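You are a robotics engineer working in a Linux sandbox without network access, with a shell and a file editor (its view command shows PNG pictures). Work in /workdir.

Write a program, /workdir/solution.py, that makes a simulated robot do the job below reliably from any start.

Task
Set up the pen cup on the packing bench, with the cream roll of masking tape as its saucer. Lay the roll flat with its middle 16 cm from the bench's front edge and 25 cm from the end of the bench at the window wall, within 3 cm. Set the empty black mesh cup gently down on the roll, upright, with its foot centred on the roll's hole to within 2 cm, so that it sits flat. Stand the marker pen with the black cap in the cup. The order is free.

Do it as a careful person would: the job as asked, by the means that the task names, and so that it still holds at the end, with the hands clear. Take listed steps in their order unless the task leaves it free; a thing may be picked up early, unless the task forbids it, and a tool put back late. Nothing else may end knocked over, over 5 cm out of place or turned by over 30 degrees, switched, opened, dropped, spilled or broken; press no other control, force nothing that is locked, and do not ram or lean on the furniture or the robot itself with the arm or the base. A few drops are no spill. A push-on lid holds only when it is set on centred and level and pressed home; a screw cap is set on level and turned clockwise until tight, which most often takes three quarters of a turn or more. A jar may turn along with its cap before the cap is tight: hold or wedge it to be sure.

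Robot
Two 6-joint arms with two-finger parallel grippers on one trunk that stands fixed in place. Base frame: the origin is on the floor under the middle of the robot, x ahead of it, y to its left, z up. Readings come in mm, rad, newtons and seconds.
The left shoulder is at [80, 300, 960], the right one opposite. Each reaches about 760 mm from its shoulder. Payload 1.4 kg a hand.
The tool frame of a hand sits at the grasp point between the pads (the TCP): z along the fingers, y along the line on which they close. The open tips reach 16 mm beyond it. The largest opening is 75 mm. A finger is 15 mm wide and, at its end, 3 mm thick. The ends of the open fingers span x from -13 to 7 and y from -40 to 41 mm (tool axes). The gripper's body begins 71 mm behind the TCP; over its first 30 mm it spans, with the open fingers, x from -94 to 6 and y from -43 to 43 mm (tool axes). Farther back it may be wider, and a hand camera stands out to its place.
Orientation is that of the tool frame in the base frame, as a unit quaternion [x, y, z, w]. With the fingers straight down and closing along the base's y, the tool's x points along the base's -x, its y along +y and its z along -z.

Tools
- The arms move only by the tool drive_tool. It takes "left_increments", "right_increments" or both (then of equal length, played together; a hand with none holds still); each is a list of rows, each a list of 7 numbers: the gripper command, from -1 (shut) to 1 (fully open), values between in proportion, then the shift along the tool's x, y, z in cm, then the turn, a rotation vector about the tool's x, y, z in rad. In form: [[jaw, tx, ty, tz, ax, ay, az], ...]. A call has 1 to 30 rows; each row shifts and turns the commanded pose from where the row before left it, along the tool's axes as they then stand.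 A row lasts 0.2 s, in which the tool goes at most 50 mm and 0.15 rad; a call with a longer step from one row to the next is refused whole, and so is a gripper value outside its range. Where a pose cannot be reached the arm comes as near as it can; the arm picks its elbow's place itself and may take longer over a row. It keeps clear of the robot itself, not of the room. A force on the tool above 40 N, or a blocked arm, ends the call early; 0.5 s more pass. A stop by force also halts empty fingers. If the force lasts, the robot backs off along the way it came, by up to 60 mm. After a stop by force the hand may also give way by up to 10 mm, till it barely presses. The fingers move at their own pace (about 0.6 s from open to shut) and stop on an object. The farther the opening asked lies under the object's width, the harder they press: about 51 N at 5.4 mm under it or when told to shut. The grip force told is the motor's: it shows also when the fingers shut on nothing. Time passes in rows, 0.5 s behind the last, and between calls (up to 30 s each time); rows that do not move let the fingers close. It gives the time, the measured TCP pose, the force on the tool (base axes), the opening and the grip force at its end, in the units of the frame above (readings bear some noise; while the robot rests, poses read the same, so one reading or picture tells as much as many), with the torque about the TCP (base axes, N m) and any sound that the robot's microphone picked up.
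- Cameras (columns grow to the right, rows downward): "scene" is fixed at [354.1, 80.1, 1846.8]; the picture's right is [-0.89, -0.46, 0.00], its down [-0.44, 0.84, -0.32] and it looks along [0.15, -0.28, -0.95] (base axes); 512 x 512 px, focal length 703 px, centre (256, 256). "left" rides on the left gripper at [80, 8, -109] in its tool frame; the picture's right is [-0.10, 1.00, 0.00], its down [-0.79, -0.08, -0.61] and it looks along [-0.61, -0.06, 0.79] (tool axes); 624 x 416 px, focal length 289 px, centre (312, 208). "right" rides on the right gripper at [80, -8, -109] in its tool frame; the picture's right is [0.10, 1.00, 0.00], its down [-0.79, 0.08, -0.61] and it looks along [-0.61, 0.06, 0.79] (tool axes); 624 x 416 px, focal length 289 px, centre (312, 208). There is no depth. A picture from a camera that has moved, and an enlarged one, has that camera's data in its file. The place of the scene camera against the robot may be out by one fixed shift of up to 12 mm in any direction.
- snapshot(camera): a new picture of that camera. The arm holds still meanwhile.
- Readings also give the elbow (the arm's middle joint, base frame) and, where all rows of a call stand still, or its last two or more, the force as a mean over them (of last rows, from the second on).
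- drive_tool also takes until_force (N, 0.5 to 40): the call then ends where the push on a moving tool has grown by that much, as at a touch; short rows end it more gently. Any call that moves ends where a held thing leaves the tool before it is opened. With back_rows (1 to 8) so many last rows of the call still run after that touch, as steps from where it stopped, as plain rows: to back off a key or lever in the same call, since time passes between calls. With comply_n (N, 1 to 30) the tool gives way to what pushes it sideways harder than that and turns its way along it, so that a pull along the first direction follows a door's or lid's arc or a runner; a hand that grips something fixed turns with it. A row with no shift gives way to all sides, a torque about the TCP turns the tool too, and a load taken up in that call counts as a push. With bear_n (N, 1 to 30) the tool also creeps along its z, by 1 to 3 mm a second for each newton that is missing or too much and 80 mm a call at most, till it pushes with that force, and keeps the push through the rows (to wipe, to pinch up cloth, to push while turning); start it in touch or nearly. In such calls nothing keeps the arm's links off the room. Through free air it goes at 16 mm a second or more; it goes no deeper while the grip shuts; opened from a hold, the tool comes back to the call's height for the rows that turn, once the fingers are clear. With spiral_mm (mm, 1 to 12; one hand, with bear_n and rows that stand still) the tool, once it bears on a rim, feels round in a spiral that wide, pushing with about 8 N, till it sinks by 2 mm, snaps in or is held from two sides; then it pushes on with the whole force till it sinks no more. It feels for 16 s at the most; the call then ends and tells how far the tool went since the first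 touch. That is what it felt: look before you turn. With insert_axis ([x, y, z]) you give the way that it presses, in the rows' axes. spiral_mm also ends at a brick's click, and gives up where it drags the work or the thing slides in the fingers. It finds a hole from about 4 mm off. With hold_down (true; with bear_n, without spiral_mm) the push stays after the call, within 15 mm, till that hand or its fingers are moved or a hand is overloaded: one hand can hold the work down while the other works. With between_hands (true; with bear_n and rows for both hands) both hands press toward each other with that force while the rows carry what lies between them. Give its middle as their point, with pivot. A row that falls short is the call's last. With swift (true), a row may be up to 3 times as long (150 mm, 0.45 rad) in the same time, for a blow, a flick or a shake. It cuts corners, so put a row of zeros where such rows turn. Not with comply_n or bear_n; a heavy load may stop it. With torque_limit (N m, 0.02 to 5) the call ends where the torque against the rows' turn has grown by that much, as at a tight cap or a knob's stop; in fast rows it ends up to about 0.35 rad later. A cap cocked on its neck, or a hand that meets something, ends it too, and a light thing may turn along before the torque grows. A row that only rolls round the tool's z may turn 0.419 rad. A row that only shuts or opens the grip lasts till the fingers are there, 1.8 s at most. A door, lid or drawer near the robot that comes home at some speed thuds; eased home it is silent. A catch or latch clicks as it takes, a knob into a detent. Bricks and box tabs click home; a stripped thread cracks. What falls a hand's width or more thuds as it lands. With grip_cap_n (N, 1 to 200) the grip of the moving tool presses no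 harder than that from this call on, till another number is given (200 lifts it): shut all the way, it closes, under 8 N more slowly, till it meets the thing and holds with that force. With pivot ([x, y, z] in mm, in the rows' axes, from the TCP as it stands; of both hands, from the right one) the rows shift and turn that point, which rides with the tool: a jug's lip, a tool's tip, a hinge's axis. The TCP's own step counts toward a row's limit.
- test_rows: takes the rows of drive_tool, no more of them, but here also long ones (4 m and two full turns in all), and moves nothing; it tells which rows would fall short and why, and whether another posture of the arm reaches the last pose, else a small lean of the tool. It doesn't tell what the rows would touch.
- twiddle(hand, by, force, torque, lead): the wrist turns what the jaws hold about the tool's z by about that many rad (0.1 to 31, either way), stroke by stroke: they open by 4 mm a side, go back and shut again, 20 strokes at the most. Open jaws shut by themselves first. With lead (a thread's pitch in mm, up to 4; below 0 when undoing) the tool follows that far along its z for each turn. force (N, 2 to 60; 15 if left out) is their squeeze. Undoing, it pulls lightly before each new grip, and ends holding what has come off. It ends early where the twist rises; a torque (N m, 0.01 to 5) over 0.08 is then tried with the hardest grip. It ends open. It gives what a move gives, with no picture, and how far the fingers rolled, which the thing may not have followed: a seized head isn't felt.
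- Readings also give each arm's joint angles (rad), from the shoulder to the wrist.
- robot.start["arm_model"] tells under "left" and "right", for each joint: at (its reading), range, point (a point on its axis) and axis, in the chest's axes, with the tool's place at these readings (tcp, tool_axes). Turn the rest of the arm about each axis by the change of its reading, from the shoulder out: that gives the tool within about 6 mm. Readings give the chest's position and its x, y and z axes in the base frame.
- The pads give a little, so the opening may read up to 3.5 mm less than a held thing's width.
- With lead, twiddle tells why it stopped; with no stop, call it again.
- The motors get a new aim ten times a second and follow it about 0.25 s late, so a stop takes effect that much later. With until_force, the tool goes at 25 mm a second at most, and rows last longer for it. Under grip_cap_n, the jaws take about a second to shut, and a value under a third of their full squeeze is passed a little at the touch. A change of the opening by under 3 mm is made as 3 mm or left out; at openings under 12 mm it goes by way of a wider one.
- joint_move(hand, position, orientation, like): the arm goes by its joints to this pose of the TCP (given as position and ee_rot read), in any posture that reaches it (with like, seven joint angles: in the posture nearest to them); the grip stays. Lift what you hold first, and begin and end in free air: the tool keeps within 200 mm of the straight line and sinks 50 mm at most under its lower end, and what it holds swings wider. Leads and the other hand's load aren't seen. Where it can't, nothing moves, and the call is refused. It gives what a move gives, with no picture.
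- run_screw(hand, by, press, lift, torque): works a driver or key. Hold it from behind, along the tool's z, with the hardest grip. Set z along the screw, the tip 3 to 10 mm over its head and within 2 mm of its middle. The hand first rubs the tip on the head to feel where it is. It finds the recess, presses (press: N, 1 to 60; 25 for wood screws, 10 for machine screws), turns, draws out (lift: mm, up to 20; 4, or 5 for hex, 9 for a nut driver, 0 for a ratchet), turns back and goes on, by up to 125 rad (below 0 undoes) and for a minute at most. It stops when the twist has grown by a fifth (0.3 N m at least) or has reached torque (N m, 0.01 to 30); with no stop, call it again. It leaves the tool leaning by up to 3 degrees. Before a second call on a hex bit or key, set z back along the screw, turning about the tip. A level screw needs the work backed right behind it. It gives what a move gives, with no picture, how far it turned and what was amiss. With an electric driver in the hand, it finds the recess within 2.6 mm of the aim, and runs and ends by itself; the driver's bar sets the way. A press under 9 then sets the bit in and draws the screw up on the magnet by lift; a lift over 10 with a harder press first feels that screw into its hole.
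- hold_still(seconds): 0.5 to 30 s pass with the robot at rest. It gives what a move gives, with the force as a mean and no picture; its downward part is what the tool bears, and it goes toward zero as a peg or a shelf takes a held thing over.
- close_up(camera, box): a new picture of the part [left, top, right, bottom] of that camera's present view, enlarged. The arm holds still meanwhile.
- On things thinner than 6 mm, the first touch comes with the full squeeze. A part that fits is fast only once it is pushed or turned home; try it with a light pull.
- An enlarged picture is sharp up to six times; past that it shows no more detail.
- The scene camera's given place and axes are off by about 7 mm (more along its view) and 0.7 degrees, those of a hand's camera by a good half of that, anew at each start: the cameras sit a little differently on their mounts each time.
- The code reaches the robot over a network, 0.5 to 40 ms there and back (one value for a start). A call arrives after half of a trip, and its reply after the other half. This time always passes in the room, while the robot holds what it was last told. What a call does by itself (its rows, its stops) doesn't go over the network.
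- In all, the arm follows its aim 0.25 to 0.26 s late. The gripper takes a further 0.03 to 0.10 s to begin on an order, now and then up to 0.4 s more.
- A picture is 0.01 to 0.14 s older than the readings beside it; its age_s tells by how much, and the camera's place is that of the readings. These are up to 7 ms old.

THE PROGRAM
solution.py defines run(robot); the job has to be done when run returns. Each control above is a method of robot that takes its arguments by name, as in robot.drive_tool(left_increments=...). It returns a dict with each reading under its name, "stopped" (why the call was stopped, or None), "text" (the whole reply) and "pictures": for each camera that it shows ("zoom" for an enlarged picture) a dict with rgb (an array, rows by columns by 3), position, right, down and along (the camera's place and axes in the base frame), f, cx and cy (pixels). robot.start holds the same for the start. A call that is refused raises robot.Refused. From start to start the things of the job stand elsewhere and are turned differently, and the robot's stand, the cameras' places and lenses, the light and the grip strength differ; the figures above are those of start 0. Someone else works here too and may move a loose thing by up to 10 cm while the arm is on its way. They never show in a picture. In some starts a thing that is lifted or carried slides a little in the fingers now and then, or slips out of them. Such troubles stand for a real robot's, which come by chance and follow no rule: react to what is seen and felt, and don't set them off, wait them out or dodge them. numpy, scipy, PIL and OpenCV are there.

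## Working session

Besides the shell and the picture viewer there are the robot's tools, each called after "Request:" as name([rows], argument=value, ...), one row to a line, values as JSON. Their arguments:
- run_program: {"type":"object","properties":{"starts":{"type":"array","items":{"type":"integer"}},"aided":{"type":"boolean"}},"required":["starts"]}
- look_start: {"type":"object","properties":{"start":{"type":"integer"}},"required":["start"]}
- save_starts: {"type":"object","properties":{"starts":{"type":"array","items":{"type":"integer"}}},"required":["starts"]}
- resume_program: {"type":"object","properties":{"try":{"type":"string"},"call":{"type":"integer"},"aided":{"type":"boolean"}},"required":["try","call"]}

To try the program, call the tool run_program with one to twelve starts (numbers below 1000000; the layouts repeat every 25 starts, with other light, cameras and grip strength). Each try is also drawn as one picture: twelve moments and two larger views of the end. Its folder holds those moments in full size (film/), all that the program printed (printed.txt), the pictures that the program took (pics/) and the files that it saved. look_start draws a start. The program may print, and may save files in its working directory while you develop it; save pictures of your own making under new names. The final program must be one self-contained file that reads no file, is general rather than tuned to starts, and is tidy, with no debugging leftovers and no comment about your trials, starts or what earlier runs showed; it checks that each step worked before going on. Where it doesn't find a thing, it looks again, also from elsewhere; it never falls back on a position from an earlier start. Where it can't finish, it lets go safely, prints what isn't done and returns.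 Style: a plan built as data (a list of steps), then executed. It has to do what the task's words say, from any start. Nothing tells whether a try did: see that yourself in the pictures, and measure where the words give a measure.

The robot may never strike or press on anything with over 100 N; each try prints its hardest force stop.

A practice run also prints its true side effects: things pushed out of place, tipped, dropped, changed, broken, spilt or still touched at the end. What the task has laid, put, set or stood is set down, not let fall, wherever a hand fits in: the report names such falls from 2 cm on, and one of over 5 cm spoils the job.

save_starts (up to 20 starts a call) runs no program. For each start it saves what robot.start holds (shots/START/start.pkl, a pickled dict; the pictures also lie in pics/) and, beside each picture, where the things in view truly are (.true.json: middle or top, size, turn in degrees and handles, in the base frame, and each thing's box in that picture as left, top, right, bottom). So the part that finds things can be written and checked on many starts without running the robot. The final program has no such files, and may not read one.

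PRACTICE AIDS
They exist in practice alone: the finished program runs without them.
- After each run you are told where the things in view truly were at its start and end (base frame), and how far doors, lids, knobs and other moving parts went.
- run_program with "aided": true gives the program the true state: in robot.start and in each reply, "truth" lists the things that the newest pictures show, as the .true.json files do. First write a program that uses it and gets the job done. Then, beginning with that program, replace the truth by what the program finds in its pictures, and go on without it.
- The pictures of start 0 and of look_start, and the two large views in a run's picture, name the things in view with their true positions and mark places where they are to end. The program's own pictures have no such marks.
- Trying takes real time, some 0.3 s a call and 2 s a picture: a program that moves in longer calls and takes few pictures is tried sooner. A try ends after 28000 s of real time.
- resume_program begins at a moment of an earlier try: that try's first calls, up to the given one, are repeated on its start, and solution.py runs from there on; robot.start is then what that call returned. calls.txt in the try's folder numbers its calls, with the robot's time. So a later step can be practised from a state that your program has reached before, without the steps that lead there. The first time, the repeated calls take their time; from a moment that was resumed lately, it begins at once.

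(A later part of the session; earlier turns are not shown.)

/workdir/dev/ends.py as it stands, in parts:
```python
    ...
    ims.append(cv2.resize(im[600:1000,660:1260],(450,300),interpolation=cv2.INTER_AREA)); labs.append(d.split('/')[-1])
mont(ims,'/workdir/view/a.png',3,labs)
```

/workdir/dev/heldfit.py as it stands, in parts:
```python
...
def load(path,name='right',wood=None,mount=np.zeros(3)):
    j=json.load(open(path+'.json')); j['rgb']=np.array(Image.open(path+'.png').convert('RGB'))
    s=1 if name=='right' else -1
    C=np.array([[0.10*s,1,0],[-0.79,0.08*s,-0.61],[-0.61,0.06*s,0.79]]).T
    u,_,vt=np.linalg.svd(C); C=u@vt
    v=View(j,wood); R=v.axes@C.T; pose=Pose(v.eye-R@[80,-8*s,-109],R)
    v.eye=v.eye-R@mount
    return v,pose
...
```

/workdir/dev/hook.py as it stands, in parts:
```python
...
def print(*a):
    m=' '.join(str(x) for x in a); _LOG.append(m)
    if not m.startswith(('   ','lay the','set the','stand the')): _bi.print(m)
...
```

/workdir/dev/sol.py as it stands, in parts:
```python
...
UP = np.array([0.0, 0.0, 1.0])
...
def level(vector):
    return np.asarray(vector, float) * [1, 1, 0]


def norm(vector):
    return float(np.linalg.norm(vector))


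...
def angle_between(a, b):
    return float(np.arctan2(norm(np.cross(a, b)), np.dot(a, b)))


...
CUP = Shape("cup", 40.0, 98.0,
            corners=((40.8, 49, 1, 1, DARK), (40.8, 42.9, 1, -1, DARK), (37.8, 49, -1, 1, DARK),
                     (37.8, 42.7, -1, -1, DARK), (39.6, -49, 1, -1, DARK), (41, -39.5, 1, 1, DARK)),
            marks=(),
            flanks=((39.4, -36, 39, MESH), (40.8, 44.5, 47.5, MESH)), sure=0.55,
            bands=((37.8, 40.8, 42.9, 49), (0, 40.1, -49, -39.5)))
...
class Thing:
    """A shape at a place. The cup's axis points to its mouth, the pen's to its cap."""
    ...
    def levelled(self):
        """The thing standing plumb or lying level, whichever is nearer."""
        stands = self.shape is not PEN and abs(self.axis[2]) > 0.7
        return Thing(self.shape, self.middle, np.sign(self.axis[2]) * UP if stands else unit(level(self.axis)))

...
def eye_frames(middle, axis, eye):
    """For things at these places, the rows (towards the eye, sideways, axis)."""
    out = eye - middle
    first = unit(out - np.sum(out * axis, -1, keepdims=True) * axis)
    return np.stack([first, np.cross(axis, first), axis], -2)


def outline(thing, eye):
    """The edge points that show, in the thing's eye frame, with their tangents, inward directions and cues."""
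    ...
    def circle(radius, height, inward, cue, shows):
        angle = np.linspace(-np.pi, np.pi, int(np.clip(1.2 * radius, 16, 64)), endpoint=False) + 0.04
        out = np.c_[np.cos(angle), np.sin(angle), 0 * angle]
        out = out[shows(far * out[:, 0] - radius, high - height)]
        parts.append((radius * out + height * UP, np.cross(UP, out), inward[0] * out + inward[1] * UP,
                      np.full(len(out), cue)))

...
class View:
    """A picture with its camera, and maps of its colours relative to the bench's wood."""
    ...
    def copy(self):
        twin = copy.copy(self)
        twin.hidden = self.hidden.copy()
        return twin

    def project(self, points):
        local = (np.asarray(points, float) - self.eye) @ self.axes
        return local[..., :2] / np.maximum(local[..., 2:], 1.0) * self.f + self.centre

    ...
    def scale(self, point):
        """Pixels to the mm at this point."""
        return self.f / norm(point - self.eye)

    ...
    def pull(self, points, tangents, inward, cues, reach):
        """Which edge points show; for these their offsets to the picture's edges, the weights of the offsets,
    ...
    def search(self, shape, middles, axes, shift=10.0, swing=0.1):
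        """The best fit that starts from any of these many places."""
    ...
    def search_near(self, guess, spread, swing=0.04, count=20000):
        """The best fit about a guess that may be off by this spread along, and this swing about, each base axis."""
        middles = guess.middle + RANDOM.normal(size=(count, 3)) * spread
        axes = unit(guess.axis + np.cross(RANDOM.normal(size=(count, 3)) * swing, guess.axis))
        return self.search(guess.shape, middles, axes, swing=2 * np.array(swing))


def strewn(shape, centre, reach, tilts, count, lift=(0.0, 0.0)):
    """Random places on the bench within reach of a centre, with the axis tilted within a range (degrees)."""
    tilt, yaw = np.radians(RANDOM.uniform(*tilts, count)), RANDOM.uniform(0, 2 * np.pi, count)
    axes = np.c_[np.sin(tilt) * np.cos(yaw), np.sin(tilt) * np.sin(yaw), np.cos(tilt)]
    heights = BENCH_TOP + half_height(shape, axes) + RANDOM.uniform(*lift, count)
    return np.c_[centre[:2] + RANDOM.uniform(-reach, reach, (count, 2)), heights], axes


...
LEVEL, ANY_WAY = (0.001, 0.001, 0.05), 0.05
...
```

```bash
cd /workdir && sed -n 56,376p src/1_see.py; cat dev/sol.py; head -40 dev/incup.py
```

```text
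# ---------------------------------------------------------------- the things and how they are seen

@dataclass(frozen=True)
class Shape:
    """A solid of revolution; heights count along its axis from its middle, and each edge names the cue that
    is high on its inner side."""
    name: str
    radius: float
    length: float
    corners: tuple  # radius, height, outer (1) or inner (-1) wall, upper (1) or lower (-1) face, cue
    marks: tuple    # radius, height, the face's normal, the way to the inner side (both radial, axial), cue
    flanks: tuple   # radius, from height, to height, cue
    sure: float     # share of the outline that has to match
    bands: tuple = ()  # inner and outer radius, from and to height, of black parts against which no edge shows


ROLL = Shape("roll", 56.0, 25.0,
             corners=((56, 12.5, 1, 1, PALE), (56, -12.5, 1, -1, PALE)),
             marks=((40.7, 12.5, (0, 1), (1, 0), BRIGHT),),
             flanks=((56, -11, 11, PALE),), sure=0.55)
CUP = Shape("cup", 40.0, 98.0,
            corners=((40.8, 49, 1, 1, DARK), (40.8, 42.9, 1, -1, DARK), (37.8, 49, -1, 1, DARK),
                     (37.8, 42.7, -1, -1, DARK), (39.6, -49, 1, -1, DARK), (41, -39.5, 1, 1, DARK)),
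            marks=(),
            flanks=((39.4, -36, 39, MESH), (40.8, 44.5, 47.5, MESH)), sure=0.55,
            bands=((37.8, 40.8, 42.9, 49), (0, 40.1, -49, -39.5)))
PEN = Shape("pen", 9.0, 135.0,
            corners=((7.2, 67.5, 1, 1, DARK), (8.2, -67.5, 1, -1, DARK)),
            marks=((8.5, 18.7, (1, 0), (0, -1), BRIGHT), (8.3, -59.5, (1, 0), (0, 1), BRIGHT)),
            flanks=((8.8, 22, 62, DARK), (8.4, -57, 16, PALE)), sure=0.7)


@dataclass
class Thing:
    """A shape at a place. The cup's axis points to its mouth, the pen's to its cap."""
    shape: Shape
    middle: np.ndarray
    axis: np.ndarray
    quality: float = 0.0
    share: float = 0.0

    def along(self, height):
        return self.middle + height * self.axis

    @property
    def foot(self):
        return self.along(-np.sign(self.axis[2]) * self.shape.length / 2)

    @property
    def tilt(self):
        return angle_between(self.axis, UP)

    @property
    def top(self):
        return self.middle[2] + half_height(self.shape, self.axis)

    @property
    def bottom(self):
        return self.middle[2] - half_height(self.shape, self.axis)

    @property
    def stand(self):
        """The point under its middle on what bears it."""
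        return level(self.middle) + self.bottom * UP

    @property
    def sure(self):
        return self.quality >= self.shape.sure

    @property
    def askew(self):
        return angle_between(self.axis, self.levelled().axis)

    def levelled(self):
        """The thing standing plumb or lying level, whichever is nearer."""
        stands = self.shape is not PEN and abs(self.axis[2]) > 0.7
        return Thing(self.shape, self.middle, np.sign(self.axis[2]) * UP if stands else unit(level(self.axis)))

    def apart(self, other, distance):
        return norm(level(self.middle - other.middle)) > distance or angle_between(self.axis, other.axis) > 0.17

    def skin(self):
        """Points on the circles round its ends and its middle."""
        first = unit(np.cross(self.axis, [0.3, 0.5, 0.1]))
        ring = turn(np.outer(np.arange(12) * np.pi / 6, self.axis)) @ first * self.shape.radius
        return np.concatenate([self.along(k * self.shape.length) + ring for k in (-0.5, 0, 0.5)])


def half_height(shape, axis):
    upright = np.minimum(np.abs(axis[..., 2]), 1)
    return upright * shape.length / 2 + np.sqrt(1 - upright ** 2) * shape.radius


def eye_frames(middle, axis, eye):
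    """For things at these places, the rows (towards the eye, sideways, axis)."""
    out = eye - middle
    first = unit(out - np.sum(out * axis, -1, keepdims=True) * axis)
    return np.stack([first, np.cross(axis, first), axis], -2)


def outline(thing, eye):
    """The edge points that show, in the thing's eye frame, with their tangents, inward directions and cues."""
    shape = thing.shape
    far, _, high = eye_frames(thing.middle, thing.axis, eye) @ (eye - thing.middle)
    parts = []

    def circle(radius, height, inward, cue, shows):
        angle = np.linspace(-np.pi, np.pi, int(np.clip(1.2 * radius, 16, 64)), endpoint=False) + 0.04
        out = np.c_[np.cos(angle), np.sin(angle), 0 * angle]
        out = out[shows(far * out[:, 0] - radius, high - height)]
        parts.append((radius * out + height * UP, np.cross(UP, out), inward[0] * out + inward[1] * UP,
                      np.full(len(out), cue)))

    for radius, height, wall, face, cue in shape.corners:
        circle(radius, height, (-wall, -face), cue, lambda a, b: (wall * a > 0) != (face * b > 0))
    for radius, height, normal, inward, cue in shape.marks:
        circle(radius, height, inward, cue, lambda a, b: normal[0] * a + normal[1] * b > 0.15 * np.hypot(a, b))
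    for radius, low, top, cue in shape.flanks:
        if far > 1.5 * radius:
            heights = np.linspace(low, top, max(3, int((top - low) / 5)))[:, None]
            ones = np.ones_like(heights)
            for sign in (1, -1):
                out = np.array([radius / far, sign * np.sqrt(1 - (radius / far) ** 2), 0.0])
                parts.append((radius * out + heights * UP, ones * UP, -ones * out, np.full(len(heights), cue)))
    points, tangents, inward, cues = (np.concatenate(column) for column in zip(*parts))
    keep = np.ones(len(points), bool)
    rays = points - 0.6 * inward - [far, 0, high]
    nearest = -far * rays[:, 0] / np.sum(rays[:, :2] ** 2, 1)
    for inner, outer, low, top in shape.bands:
        ends = np.sort(np.outer(1 / (rays[:, 2] + 1e-9), [low - high, top - high]))
        shares = np.c_[ends, np.clip(nearest, *ends.T)]
        radii = np.hypot(far + shares * rays[:, :1], shares * rays[:, 1:2])
        keep &= (radii.min(1) > outer) | (radii.max(1) < inner)
    return points[keep], tangents[keep], inward[keep], cues[keep]


def disc(radius):
    return cv2.getStructuringElement(cv2.MORPH_ELLIPSE, (2 * round(radius) + 1,) * 2)


def robust_step(rows, offset, weight, prior, drift, scale):
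    """A least-squares step that pays little heed to stray edges; prior and drift tie it to the first guess."""
    step = np.zeros(rows.shape[1])
    for width in (3 * scale, 2 * scale, scale, scale):
        w = weight / (1 + ((offset - rows @ step) / width) ** 2) ** 2
        step = np.linalg.solve(rows.T @ (rows * w[:, None]) + prior, rows.T @ (w * offset) - prior @ drift)
    return step


class View:
    """A picture with its camera, and maps of its colours relative to the bench's wood."""

    def __init__(self, picture, wood=None):
        self.eye = np.array(picture["position"], float)
        self.axes = np.array([picture["right"], picture["down"], picture["along"]], float).T
        self.f = picture["f"]
        self.centre = np.array([picture["cx"], picture["cy"]]) - 0.5
        rgb = cv2.GaussianBlur(picture["rgb"].astype(np.float32), (0, 0), 0.6) + 8
        self.height, self.width = rgb.shape[:2]
        grey = rgb.mean(2)
        warm = np.log(rgb[..., 0] / rgb[..., 2])
        lit = grey > 0.7 * np.median(grey)
        woody = lit & (warm > max(0.2, np.percentile(warm[lit], 92) - 0.15))
        if wood is None or woody.mean() > 0.08:
            woody = woody if woody.any() else lit
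            wood = np.median(warm[woody]), np.median(grey[woody])
        self.wood = wood
        self.warm = warm - wood[0]
        self.light = np.log(grey / wood[1])
        shade = np.sqrt(grey / wood[1])
        pale = np.clip(-self.warm / 0.4, -0.2, 1.3) * np.clip((self.light + 0.9) / 0.4, 0, 1)
        black = 0.6 * np.clip(-self.warm / 0.7, 0, 1) - shade / 0.4
        zoom = self.f / max(self.eye[2] - BENCH_TOP, 150)
        solid = cv2.morphologyEx(black, cv2.MORPH_OPEN, disc(0.6 * zoom))
        filled = cv2.morphologyEx(black, cv2.MORPH_CLOSE, disc(2.0 * zoom))
        self.cues = np.stack([solid, shade / 0.25, pale, filled]).astype(np.float32)
        self.hidden = np.zeros((self.height, self.width), np.uint8)

    def copy(self):
        twin = copy.copy(self)
        twin.hidden = self.hidden.copy()
        return twin

    def project(self, points):
        local = (np.asarray(points, float) - self.eye) @ self.axes
        return local[..., :2] / np.maximum(local[..., 2:], 1.0) * self.f + self.centre

    def on_plane(self, pixels, height):
        rays = np.c_[(pixels - self.centre) / self.f, np.ones(len(pixels))] @ self.axes.T
        return self.eye + rays * ((height - self.eye[2]) / np.minimum(rays[:, 2:], -1e-3))

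    def scale(self, point):
        """Pixels to the mm at this point."""
        return self.f / norm(point - self.eye)

    def index(self, pixels):
        x, y = np.moveaxis(np.round(pixels).astype(int), -1, 0)
        return np.clip(y, 0, self.height - 1), np.clip(x, 0, self.width - 1)

    def hide(self, points, margin=3):
        """Leaves what lies behind the convex hull of these points out of all fits."""
        hull = cv2.convexHull(np.clip(self.project(points), -4000, 4000).round().astype(np.int32))
        cv2.fillConvexPoly(self.hidden, hull, 1)
        cv2.polylines(self.hidden, [hull], True, 1, 2 * int(margin) + 1)

    def shows(self, pixels):
        y, x = self.index(pixels)
        return (x > 2) & (x < self.width - 3) & (y > 2) & (y < self.height - 3) & (self.hidden[y, x] == 0)

    def stripes(self, thing):
        """The steps of light along a thing's near side, as far as that is in the picture, as a unit vector."""
        near = thing.shape.radius * eye_frames(thing.middle, thing.axis, self.eye)[0]
        pixels = self.project(thing.along(np.linspace(-0.49, 0.49, 130)[:, None] * thing.shape.length) + near)
        return unit(np.diff(cv2.GaussianBlur(self.cues[BRIGHT], (0, 0), 5)[self.index(pixels)]) * (pixels[1:, 1] > 0))

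    def edge_frame(self, points, tangents, inward):
        """The pixels of edge points, and the edges' outward normals in the picture."""
        pixels = self.project(points)
        normals = unit(self.project(points + 0.1 * tangents) - pixels)[..., ::-1] * [1, -1]
        wrong = np.sum(normals * (self.project(points + 0.1 * inward) - pixels), -1, keepdims=True) > 0
        return pixels, np.where(wrong, -normals, normals)

    def nearest_edges(self, pixels, normals, cues, reach):
        """The offset along each normal to the likeliest step down of its cue, and that step's size."""
        offsets = np.arange(-reach - 2, reach + 2.01, 0.5)
        profile = np.zeros((len(pixels), len(offsets)), np.float32)
        for aside in (-1.0, 0.0, 1.0):
            base = pixels + aside * normals[:, ::-1] * [1, -1]
            grid = (base[:, None] + offsets[None, :, None] * normals[:, None]).astype(np.float32)
            for cue in np.unique(cues):
                profile[cues == cue] += cv2.remap(self.cues[cue], grid[cues == cue], None, cv2.INTER_LINEAR,
                                                  borderMode=cv2.BORDER_REPLICATE) / 3
        step = (profile[:, :-6] + profile[:, 1:-5] - profile[:, 5:-1] - profile[:, 6:]) / 2
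        before, here, after = step[:, :-2], step[:, 1:-1], step[:, 2:]
        offsets = offsets[4:-4]
        merit = np.where((here >= before) & (here > after), np.minimum(here, 1), 0) * np.exp(-(offsets / reach) ** 2)
        best = np.arange(len(pixels)), merit.argmax(1)
        bend = np.minimum(before[best] + after[best] - 2 * here[best], -1e-6)
        fine = np.clip(0.25 * (before[best] - after[best]) / bend, -0.25, 0.25)
        return offsets[best[1]] + fine, np.where(merit[best] > 0, here[best], 0)

    def pull(self, points, tangents, inward, cues, reach):
        """Which edge points show; for these their offsets to the picture's edges, the weights of the offsets,
        and how a shift of each point moves it across its edge. None if too few show."""
        pixels, normals = self.edge_frame(points, tangents, inward)
        seen = self.shows(pixels)
        if seen.sum() < 12:
            return None
        pixels, normals = pixels[seen], normals[seen]
        offset, size = self.nearest_edges(pixels, normals, cues[seen], reach)
        depth = (points[seen] - self.eye) @ self.axes[:, 2]
        slope = np.c_[self.f * normals, -np.sum(normals * (pixels - self.centre), 1)] / depth[:, None] @ self.axes.T
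        return seen, offset, np.clip((size - 0.1) / 0.15, 0, 1), slope

    def contrast(self, points, tangents, inward, cues, maps, gap):
        """For each set of edge points, how well the blurred cue maps fall across its edges."""
        pixels, normals = self.edge_frame(points, tangents, inward)
        inner, outer = (maps[(cues, *self.index(pixels + way * gap * normals))] for way in (-1, 1))
        return np.where(self.shows(pixels), np.clip(inner - outer, -0.3, 0.6), 0.1).mean(-1)

    def refine(self, guess, shift=10.0, swing=0.1):
        """Fits a thing's outline from a near guess; shift and swing (rad) say how far it is likely to be off.
        Shadow and glare blur smooth flanks, so their width is left a little free."""
        thing = Thing(guess.shape, np.array(guess.middle, float), guess.axis)
        scale = self.scale(thing.middle)
        prior = np.diag(2.0 / np.r_[np.broadcast_to(shift, 3), np.broadcast_to(swing, 3), scale, scale] ** 2)
        drift = np.zeros(8)
        widest = int(np.clip(4 * scale, 4, 10))
        for reach in (widest, widest, 4, 3, 3, 3):
            points, tangents, inward, cues = outline(thing, self.eye)
            frame = eye_frames(thing.middle, thing.axis, self.eye)
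            pulled = self.pull(thing.middle + points @ frame, tangents @ frame, inward @ frame, cues, reach)
            if pulled is None:
                return Thing(guess.shape, guess.middle, guess.axis)
            seen, offset, weight, slope = pulled
            flanks = tangents[seen, 2:] * (cues[seen, None] == [DARK, PALE])
            rows = np.c_[slope, np.cross(points[seen] @ frame, slope), flanks]
            step = robust_step(rows, offset, weight, prior, drift, max(1.0, reach / 3))
            thing.middle, thing.axis = thing.middle + step[:3], turn(step[3:6]) @ thing.axis
            drift[:6] += step[:6]
        thing.share = seen.mean()
        matched = np.abs(offset - rows @ step) < np.clip(0.8 * scale, 1.25, 2.2)
        thing.quality = float(np.mean(weight * matched)) * min(1.0, thing.share / 0.4)
        return thing

    def search(self, shape, middles, axes, shift=10.0, swing=0.1):
        """The best fit that starts from any of these many places."""
        if shape is PEN:
            pixels = self.project(middles - 5 * axes)
            white = self.shows(pixels) & (self.cues[PALE][self.index(pixels)] > 0.4)
            if white.any():
                middles, axes = middles[white], axes[white]
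        sample = Thing(shape, middles.mean(0), axes[0])
        model = outline(sample, self.eye)
        gap = max(1.5, 3.2 * self.scale(sample.middle))
< truncated lines 296-1623 >
...           self.attempt = hand, grasp.pose(self.things[shape])
            hand.set_jaw(OPENING[shape])
            if not self.first_sight(hand, shape, grasp):
                continue
            thing, grasp = self.things[shape], self.choose(shape, placing_for, (hand,), to_stand)[1]
            if grasp is None:
                continue
            pose = grasp.pose(thing)
            self.attempt = hand, pose
            over = pose.moved(grasp.hover(thing))
            self.travel(hand, over, 12, 16.0)
            hand.reach(over, 4.0)
            if self.home_in(hand, shape, 4.0, 14):
                return hand, pose, over
        raise Trouble(f"the {shape.name} doesn't stay put")

    def take(self, shape, placing_for, to_stand=False):
        hand, pose, over = self.approach(shape, placing_for, to_stand)
        thing = self.things[shape]
        if shape is not PEN and thing.tilt > 0.1:
            hand.way_out = unit(over.at - pose.at)
            for at in np.linspace(over.at, pose.at, 6):
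                hand.reach(Pose(at, pose.axes), 2.5)
        elif hand.sink(pose.moved(10 * UP), 0.0) > 6:
            raise Trouble(f"the fingers met something over the {shape.name}")
        if not self.home_in(hand, shape, 2.5, 9):
            raise Trouble(f"the {shape.name} is not between the fingers")
        miss = level(pose.at - hand.pose.at)
        if norm(miss) > 4:
            hand.reach(Pose(hand.pose.at + miss, pose.axes), 3.0, tries=2)
        if hand.sink(pose, 4.0 if shape is PEN else 0.0) > 6:
            raise Trouble(f"the fingers met something over the {shape.name}")
        hand.set_jaw(0.0)
        low, high = WIDTH[shape]
        if not low < hand.opening < high:
            raise Trouble(f"the fingers missed the {shape.name}")
        hand.hold(thing)
        self.attempt, hand.way_out = None, UP
        was_up = hand.pose.axes.T @ UP
        hand.origin = thing, hand.load, was_up, hand.bias, hand.twist
        hand.reach(hand.pose.moved(24 * UP - 4 * hand.outward(pose.at)), 5.0, 6.0)
        self.check_load(hand)
        return hand, was_up

    def carry(self, hand, placing):
        """Brings the load low over its place. The cup has to pass the roll even if it slides in the fingers."""
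        height = 40 if hand.load.shape is CUP else 30
        pose, cost = placing.best(self.bench, hand, hand.load.shape)
        if not np.isfinite(cost):
            raise Trouble(f"the {hand.load.shape.name} can't be put down as it is held")
        for margin in (20, 12, 6, 3):
            over = self.raised(hand, pose.moved(height * UP), margin)
            if self.bench.slack(hand, over) > 4:
                break
        self.travel(hand, over, height, 16.0)
        hand.reach(over, 4.0)

    def lower(self, hand, placing):
        """Lowers the load until its place bears it."""
        shape = hand.load.shape
        pose, _ = placing.best(self.bench, hand, shape, near=hand.pose)
        over = pose.moved(max(hand.pose.at[2] - pose.at[2], 16) * UP)
        hand.reach(over if hand.slack(over) > 6 else pose.moved(16 * UP), 2.0)
        near, too_high = (11.0, 24.0) if shape is PEN else (5.5, 14.0)
        if hand.sink(pose.moved(-1.5 * UP), near) > too_high:
            raise Trouble(f"the {shape.name} met something on its way down")

    def release(self, hand):
        """Opens the fingers and draws them off what they held."""
        thing = hand.held
        self.things[thing.shape], hand.load = thing, None
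        if thing.shape is PEN and abs(thing.axis[2]) > 0.7:
            hand.set_jaw(46.0)
            hand.reach(hand.pose.moved(32 * UP - 12 * hand.pose.heading), 6.0, 6.0)
            hand.reach(hand.pose.moved(10 * UP - 60 * hand.pose.heading), 8.0)
        else:
            hand.set_jaw(hand.opening + 15)
            hand.reach(hand.pose.moved(HOVER * UP), 6.0, 6.0)

    def shift(self, shape, spot_of, pointing=None):
        """Takes a thing and puts it down flat at the spot that spot_of tells."""
        def placing_for(load, up):
            return flat_on(spot_of(), pointing)(load, up)

        hand, was_up = self.take(shape, placing_for)
        others = set(self.things) - self.bench.riders(shape)
        self.recheck(others)
        for _ in range(3):
            spot = spot_of()
            self.carry(hand, placing_for(hand.load, was_up))
            self.check_load(hand)
            self.recheck(others)
            if norm(spot_of() - spot) < 15:
                self.lower(hand, placing_for(hand.load, was_up))
                self.release(hand)
                return
        raise Trouble(f"the place for the {shape.name} doesn't stay put")

    def give_up_load(self, hand):
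        """Puts what the hand holds back where it came from, or else down where it is. What has swung too far in
        the fingers to be put flat is put as it was taken, so that the bench swings it back."""
        thing, as_taken, was_up, hand.bias, hand.twist = hand.origin
        placing_for = flat_on(thing.stand, thing.axis)
        placing = placing_for(hand.load, was_up)
        if not np.isfinite(placing.best(self.bench, hand, thing.shape)[1]):
            placing = placing_for(as_taken, was_up)
        try:
            self.carry(hand, placing)
            self.lower(hand, placing)
        except Trouble:
            if hand.opening >= WIDTH[hand.load.shape][0]:
                hand.sink(hand.pose.moved((BENCH_TOP - hand.held.bottom) * UP), 4.0)
        self.release(hand)

    def make_safe(self):
        """After trouble: notes a grasp that has failed, puts down what is held, and draws the fingers clear."""
        if self.attempt:
            (hand, pose), self.attempt = self.attempt, None
            hand.failed.append(pose)
        for hand in (hand for hand in self.hands if not hand.parked):
            try:
                if hand.load and hand.opening >= WIDTH[hand.load.shape][0]:
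                    self.give_up_load(hand)
                else:
                    if hand.load:
                        self.things[hand.load.shape], hand.load = hand.held, None
                    hand.set_jaw(max(hand.opening, 30.0))
                    hand.reach(hand.pose.moved(HOVER * hand.way_out), 8.0, 6.0)
            except Trouble as trouble:
                hand.load = None
                print(trouble)
            hand.matched, hand.way_out = False, UP

    # -- the steps

    def roll_spot(self):
        blocking = self.in_the_way()
        if blocking:
            raise Trouble(f"the {blocking[0].name} is in the roll's way")
        return self.bench.goal

    def in_the_way(self):
        return [shape for shape in (PEN, CUP) if self.bench.gap(self.bench.goal, self.things[shape]) < ROLL.radius + 4]

    def free_place(self, shape):
        """The cup or the pen on a free place near an arm, where it can be put and is easy to take again; or None."""
        def bother(rest):
            base = min((hand.base for hand in self.hands), key=lambda base: norm(base - rest.middle))
            way = level(rest.middle - base)
            return max(norm(way), 400) + 0.2 * norm(rest.middle - now) + 60 * unit(way) @ rest.axis

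        now = self.things[shape].middle
        axes = (self.bench.ways[1], -self.bench.ways[1]) if shape is PEN else (UP,)
        rests = [Thing(shape, self.bench.spot(back, along) + half_height(shape, axis) * UP, axis)
                 for back in range(35, 300, 35) for along in range(65, 480, 35) for axis in axes]
        for rest in sorted((rest for rest in rests if self.bench.has_room(rest, 35)), key=bother)[:24]:
            if norm(rest.middle - now) > 25 and self.can_take(shape, flat_on(rest.stand, rest.axis)):
                return rest
        return None

    def pen_is_free_without_cup(self):
        cup = self.things.pop(CUP)
        rest = self.free_place(PEN)
        self.things[CUP] = cup
        return rest is not None

    def set_aside(self, shape):
        """Puts the cup or the pen on a free place. The cup has to give way first to a pen that lies behind it."""
        rest = self.free_place(shape)
        if rest is None and shape is PEN and self.pen_is_free_without_cup():
            self.set_aside(CUP)
            self.survey()
            rest = self.free_place(PEN)
        if rest is None:
            raise Trouble(f"the {shape.name} can't be put aside")
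        self.shift(shape, lambda: rest.stand, rest.axis)

    def roll_lies(self):
        roll = self.things[ROLL]
        return roll.tilt < 0.07 and norm(level(roll.middle - self.bench.goal)) < 18

    def lay_roll(self):
        roll = self.things[ROLL]
        covering = [shape for shape in (PEN, CUP) if self.bench.gap(roll.middle, self.things[shape]) < ROLL.radius - 8]
        blocking = [shape for shape in covering + self.in_the_way() if shape is CUP or not self.bench.pen_stands]
        if blocking:
            self.set_aside(blocking[0])
        else:
            self.shift(ROLL, self.roll_spot)

    def cup_sits(self):
        offset = self.things[CUP].foot - self.things[ROLL].along(ROLL.length / 2)
        if self.things[CUP].tilt > 0.06:
            return False
        return norm(offset) < 19.5 if self.bench.pen_stands else norm(offset) < 15 and offset @ self.bench.ways[0] > 3

    def cup_spot(self):
        if not self.roll_lies():
            raise Trouble("the roll is no longer at its place")
        return self.things[ROLL].along(ROLL.length / 2) + CUP_OFFSET * self.bench.ways[0]

    def set_cup(self):
        if not self.bench.pen_stands and self.bench.gap(self.things[ROLL].middle, self.things[PEN]) < CUP.radius + 4:
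            self.set_aside(PEN)
        else:
            self.shift(CUP, self.cup_spot)

    def into_cup(self, load, was_up=None):
        cup = self.things[CUP]
        return into(cup, unit(level(cup.middle - self.things[ROLL].middle)))(load, was_up)

    def bring_over_cup(self, hand):
        """Brings the held pen over the cup's mouth; False if it has slid in the fingers on the way."""
        was = hand.load
        pose, cost = self.into_cup(was).best(self.bench, hand, PEN)
        if not np.isfinite(cost):
            raise Trouble("the pen can't be stood up as it is held")
        # The wrist sags anew when it is raised, so the cup is measured from near that posture, with room to spare.
        dip = max(0.0, angle_between(pose.axes[:, 2], -UP) - np.radians(56)) * np.cross(UP, pose.heading)
        before = self.raised(hand, Pose(pose.at + 12 * UP - 100 * pose.heading, turn(dip) @ pose.axes), 40)
        self.travel(hand, before, 40, 14.0)
        stripes = self.check_load(hand).stripes(hand.held)
        if angle_between(was.axis, hand.load.axis) > 0.17:
            return False
        if not self.home_in(hand, CUP, 12.0, 30):
            raise Trouble("the cup is no longer on the roll")
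        placing = self.into_cup(hand.load)
        over = placing.best(self.bench, hand, PEN, near=hand.pose)[0].moved(placing.lift * UP)
        for at, within in ((level(hand.pose.at) + over.at[2] * UP, 5.0), (over.at, 3.0)):
            hand.reach(Pose(at, over.axes), within, 15.0)
            # Against the wall the barrel's outline is too faint to fit, but a shift of its stripes still shows.
            if hand.look().stripes(hand.held) @ stripes < 0.7:
                return False
        return True

    def stand_pen(self):
        if not self.can_take(PEN, self.into_cup, to_stand=True):
            self.set_aside(PEN)
            return
        hand, _ = self.take(PEN, self.into_cup, to_stand=True)
        self.recheck({CUP})
        for _ in range(5):
            if self.bring_over_cup(hand):
                self.lower(hand, self.into_cup(hand.load))
                self.release(hand)
                return
            print("the pen has slid in the fingers")
        raise Trouble("the pen doesn't stay put in the fingers")


@dataclass
class Step:
    name: str
    done: Callable[[], bool]
    do: Callable[[], None]
    tries: int = 7


def run(robot):
    job = Job(robot)
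    plan = [
        Step("lay the roll at its place", job.roll_lies, job.lay_roll),
        Step("set the cup on the roll", job.cup_sits, job.set_cup),
        Step("stand the pen in the cup", lambda: job.bench.pen_stands, job.stand_pen),
    ]
    left, blind = plan, 0
    while blind < 3:
        try:
            job.survey()
            left, blind = [step for step in plan if not step.done()], 0
            if not left or left[0].tries == 0:
                break
            left[0].tries -= 1
            print(left[0].name)
            left[0].do()
        except (Trouble, robot.Refused) as trouble:
            print(trouble)
            blind += 1
            job.make_safe()
    for step in left:
        print("not done:", step.name)
    if not left:
        print("all done")
import sys,glob,json,pickle,numpy as np,cv2
sys.path.insert(0,'/workdir/dev'); import sol
from sol import *
from multiprocessing import Pool
def items(d):
    try: L=pickle.load(open(d+'/looks.pkl','rb'))
    except Exception: return
    n=0
    for i,l in enumerate(L):
        if l['tag']!='survey' or l['pic']['f']<1500 or not l['fits'] or l['fits'][0]['shape']!='cup': continue
        f=max(l['fits'],key=lambda f:f['q']); T=l['truth']
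        if f['q']<0.55 or f['axis'][2]<0.99 or 'pen' not in T or 'cup' not in T or T['cup']['centre'][2]<920: continue
        inside=np.hypot(*(np.subtract(T['pen']['centre'],T['cup']['centre'])[:2]))<40 and T['pen']['centre'][2]>930
        yield i,l,f,inside
def job(d):
    out=[];seen=set()
    for i,l,f,inside in items(d):
        if inside in seen: continue
        seen.add(inside)
        pic=dict(l['pic']); pic['rgb']=cv2.imdecode(l['png'],1)
        v=View(pic,l['wood']); v.eye,v.axes=f['eye'],f['axes']
        cup=Thing(CUP,f['middle'],UP)
        j=Job.__new__(Job); j.bench=type('B',(),{'things':{CUP:cup}})(); j.close_up=lambda *a:v
        count=60000
        ends=[cup.along(h)+level(unit(level(RANDOM.normal(size=(count,3))))*30*RANDOM.uniform(size=(count,1))**0.4) for h in(-45,49)]
        rising=unit(ends[1]-ends[0]); axes=rising*RANDOM.choice([-1,1],(count,1))
        pen=v.search(PEN,ends[0]+rising*PEN.length/2,axes,3.0,0.05)
        # solid white in the mouth
        m=np.zeros_like(v.hidden); w=v.copy(); w.hide(cup.skin()[24:],0); s=v.scale(cup.middle)
        white=cv2.morphologyEx(((v.cues[PALE]>0.6)&(v.light>-0.2)).astype(np.uint8),cv2.MORPH_OPEN,disc(2.2*s))
        out.append((d,i,inside,pen.quality,float((white&w.hidden).sum()/s/s)))
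    return out
if __name__=='__main__':
    ds=[d for d in sorted(glob.glob('runs/*')) if int(d[5:8])>=11]
    with Pool(2) as P: R=sum(P.map(job,ds,1),[])
    pickle.dump(R,open('dev/incup.pkl','wb'))
    for k in (True,False):
        print(k,sum(r[2]==k for r in R),np.sort([r[3] for r in R if r[2]==k]).round(2)[::1 if k else -1][:30], np.sort([r[4] for r in R if r[2]==k]).round()[::1 if k else -1][:30])
```

```bash
cd /workdir && ls -la dev/sol.py && cat > dev/rep.py <<'E'
import sys,json,numpy as np,cv2
sys.path.insert(0,'/workdir/dev'); import sol
from sol import *
np.set_printoptions(precision=1,suppress=True)
def pic(d,n):
    p=json.load(open(f'{d}/pics/{n}.json')); p['rgb']=cv2.imread(f'{d}/pics/{n}.png')[...,::-1]; return p
d='runs/054_start181'
s=View(pic(d,'172_scene'))
for z in ('101_zoom','173_zoom','229_zoom'):
  for k in range(4):
    close=View(pic(d,z),s.wood)
    rough=s.search(CUP,*strewn(CUP,np.array([600,-50,850.]),330,(0,0),50000,(0,25)),shift=(10,10,6),swing=2*np.array(LEVEL))
    found=close.search_near(rough,(1.5,1.5,5),ANY_WAY,2000)
    flat=close.search_near(found.levelled(),(1.5,1.5,5),np.array(LEVEL),2000)
    print(z,rough.middle,round(rough.quality,2),'found',found.middle,round(found.tilt,3),round(found.quality,2),'flat',flat.middle,round(flat.quality,2))
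E
python3 dev/rep.py
```

```text
-rw-r--r-- 1 agent agent 79441 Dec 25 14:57 dev/sol.py
101_zoom [548.5 -31.6 928.8] 0.47 found [545.9 -31.1 939.2] 0.101 0.61 flat [548.8 -31.6 967.7] 0.45
101_zoom [550.9 -31.4 922.6] 0.41 found [545.9 -31.1 939.2] 0.101 0.61 flat [548.8 -31.7 968. ] 0.44
101_zoom [550.4 -31.5 926.8] 0.41 found [551.1 -31.4 939.4] 0.014 0.61 flat [550.7 -31.6 935.6] 0.58
101_zoom [548.2 -31.5 925.4] 0.43 found [545.9 -31.1 938.8] 0.101 0.61 flat [548.6 -31.8 966.3] 0.45
173_zoom [548.3 -31.4 925.1] 0.41 found [546.  -31.1 939.6] 0.103 0.59 flat [547.1 -31.4 930.4] 0.44
173_zoom [550.4 -31.5 922. ] 0.41 found [546.  -31.1 939.1] 0.103 0.59 flat [549.  -31.6 967.6] 0.46
173_zoom [548.5 -31.6 930.1] 0.48 found [546.  -31.1 939.4] 0.103 0.59 flat [549.  -31.6 968.4] 0.45
173_zoom [548.7 -31.6 930.4] 0.45 found [546.  -31.1 939.6] 0.103 0.59 flat [551.  -31.6 937.1] 0.57
229_zoom [548.5 -31.6 930.1] 0.48 found [546.9 -28.3 939.6] 0.131 0.53 flat [550.9 -27.4 971.1] 0.33
229_zoom [548.5 -31.6 930. ] 0.49 found [551.6 -26.5 937.5] 0.079 0.44 flat [550.8 -26.6 968.7] 0.37
229_zoom [548.5 -31.6 930.5] 0.48 found [551.6 -26.7 937.7] 0.073 0.41 flat [551.  -27.6 969.6] 0.37
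229_zoom [548.7 -31.5 928.7] 0.44 found [546.9 -28.1 940.4] 0.13 0.56 flat [552.6 -26.2 939.5] 0.58
```

```bash
cd /workdir && cat > dev/ax.py <<'E'
"""dataset of survey close-ups of the cup"""
import sys,glob,json,pickle,numpy as np,cv2
sys.path.insert(0,'/workdir/dev'); import sol
from sol import *
out=[]
for d in sorted(glob.glob('runs/*')):
    if int(d[5:8])<11: continue
    try: L=pickle.load(open(d+'/looks.pkl','rb'))
    except Exception: continue
    seen=set()
    for i,l in enumerate(L):
        if l['tag']!='survey' or l['pic']['f']<1500 or not l['fits'] or l['fits'][0]['shape']!='cup': continue
        f=max(l['fits'],key=lambda f:f['q']); T=l['truth']
        if 'cup' not in T: continue
        c=T['cup']
        if norm(level(f['middle']-c['centre']))>45: continue
        key=(round(c['centre'][0]/4),round(c['centre'][1]/4),'pen' in T and T['pen']['centre'][2]>930)
        if key in seen: continue
        seen.add(key)
        out.append(dict(d=d,i=i,pic=l['pic'],png=l['png'],wood=l['wood'],fit=f,truth=T))
pickle.dump(out,open('dev/ax.pkl','wb'))
print(len(out),out[0]['truth']['cup'])
A=np.array([[np.degrees(angle_between(o['fit']['eye']-o['fit']['middle'],UP)),o['fit']['q'],o['truth']['cup']['centre'][2]>920,o['truth']['cup']['tilt']] for o in out])
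for on in (0,1):
  for a,b in((0,2),(2,4),(4,6),(6,8),(8,11),(11,15),(15,20),(20,40)):
    m=(A[:,0]>=a)&(A[:,0]<b)&(A[:,2]==on)&(A[:,3]<1)
    if m.any(): print(on,a,b,m.sum(),np.percentile(A[m,1],[0,10,50,100]).round(2))
print((A[:,3]>=1).sum(),np.sort(A[A[:,3]>=1,3]))
E
python3 dev/ax.py
python3 - <<'E'
import glob,json,numpy as np
r={}
for d in glob.glob('/workdir/runs/*'):
    try:
        s=int(d.split('start')[1].split('_')[0]); f=sorted(glob.glob(d+'/pics/*_scene.json'))[0]; r[s]=json.load(open(f))['position']
    except Exception as e: pass
P=np.array(list(r.values())); print(len(P),P.min(0),P.max(0))
E
```

```text
346 {'name': 'pen pot', 'centre': [681.0, -138.0, 899.0], 'size': [80.0, 80.0, 98.0], 'yaw': -11.0, 'tilt': 0, 'foot_top_z': [850.0, 948.0]}
0 6 8 5 [0.9 0.9 0.9 0.9]
0 8 11 8 [0.74 0.81 0.84 0.93]
0 11 15 6 [0.81 0.84 0.9  0.93]
0 15 20 43 [0.81 0.84 0.88 0.93]
0 20 40 47 [0.68 0.83 0.91 0.95]
1 0 2 6 [0.54 0.55 0.67 0.9 ]
1 2 4 14 [0.61 0.7  0.8  0.94]
1 4 6 1 [0.92 0.92 0.92 0.92]
1 6 8 16 [0.72 0.73 0.8  0.92]
1 8 11 17 [0.62 0.66 0.76 0.9 ]
1 11 15 54 [0.57 0.64 0.74 0.88]
1 15 20 53 [0.68 0.7  0.77 0.88]
1 20 40 44 [0.68 0.73 0.79 0.89]
32 [ 5. 16. 50. 70. 90. 90. 90. 90. 90. 90. 90. 90. 90. 90. 90. 90. 90. 90.
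 90. 90. 90. 90. 90. 90. 90. 90. 90. 90. 90. 91. 91. 91.]
140 [  70.2 -314.5 1793.8] [ 710.3  283.6 2208.8]
```

```bash
cd /workdir && cp good_054.py dev/sol.py && cat > dev/ax2.py <<'E'
import sys,glob,json,pickle,numpy as np,cv2
sys.path.insert(0,'/workdir/dev'); import sol
from sol import *
from multiprocessing import Pool
D=pickle.load(open('dev/ax.pkl','rb'))
def view(o):
    pic=dict(o['pic']); pic['rgb']=cv2.imdecode(o['png'],1)
    v=View(pic,o['wood']); v.eye,v.axes=o['fit']['eye'],o['fit']['axes']; return v,pic['rgb']
def marks(v,t):
    points,tangents,inward,cues=outline(t,v.eye); frame=eye_frames(t.middle,t.axis,v.eye)
    seen,offset,weight,slope=v.pull(t.middle+points@frame,tangents@frame,inward@frame,cues,3)
    ok=weight*(np.abs(offset)<np.clip(0.8*v.scale(t.middle),1.25,2.2))
    return points[seen],v.project(t.middle+points[seen]@frame),ok
def one(k):
    o=D[k]; v,rgb=view(o); f=o['fit']
    t=v.search_near(Thing(CUP,f['middle'],UP),(1.5,1.5,5),np.array(LEVEL),2000)
    return k,t.middle,t.quality,np.degrees(angle_between(v.eye-t.middle,UP))
if __name__=='__main__':
    ks=[k for k,o in enumerate(D) if o['truth']['cup']['centre'][2]>920 and o['truth']['cup']['tilt']<1]
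    with Pool(2) as P: R=P.map(one,ks)
    q=np.array([r[2] for r in R]); print(np.sort(q)[:30].round(2),np.median(q))
    W=np.zeros((3*440,4*440,3),np.uint8); used=set(); n=0
    for k,m,qq,a in sorted(R,key=lambda r:r[2]):
        o=D[k]; s=o['d'].split('start')[1]
        if s in used: continue
        used.add(s); v,rgb=view(o); p,px,ok=marks(v,Thing(CUP,m,UP)); z=440/rgb.shape[1]
        im=cv2.resize(rgb,(440,440))[...,::-1].copy()
        for x,g in zip(px,ok): cv2.circle(im,tuple((x*z).round().astype(int).tolist()),2,(0,255,0) if g>.5 else (0,0,255),-1)
        cv2.putText(im,f"{o['d'][5:]} q{qq:.2f} a{a:.0f}",(4,18),0,.6,(255,255,255),1)
        W[n//4*440:n//4*440+440,n%4*440:n%4*440+440]=im; n+=1
        if n==12: break
    cv2.imwrite('view/a.png',W)
E
python3 dev/ax2.py
```

```text
[0.55 0.58 0.59 0.59 0.6  0.6  0.61 0.61 0.61 0.62 0.63 0.63 0.63 0.63
 0.64 0.64 0.64 0.64 0.65 0.65 0.65 0.65 0.66 0.66 0.67 0.67 0.67 0.67
 0.68 0.68] 0.7561914324760437
```

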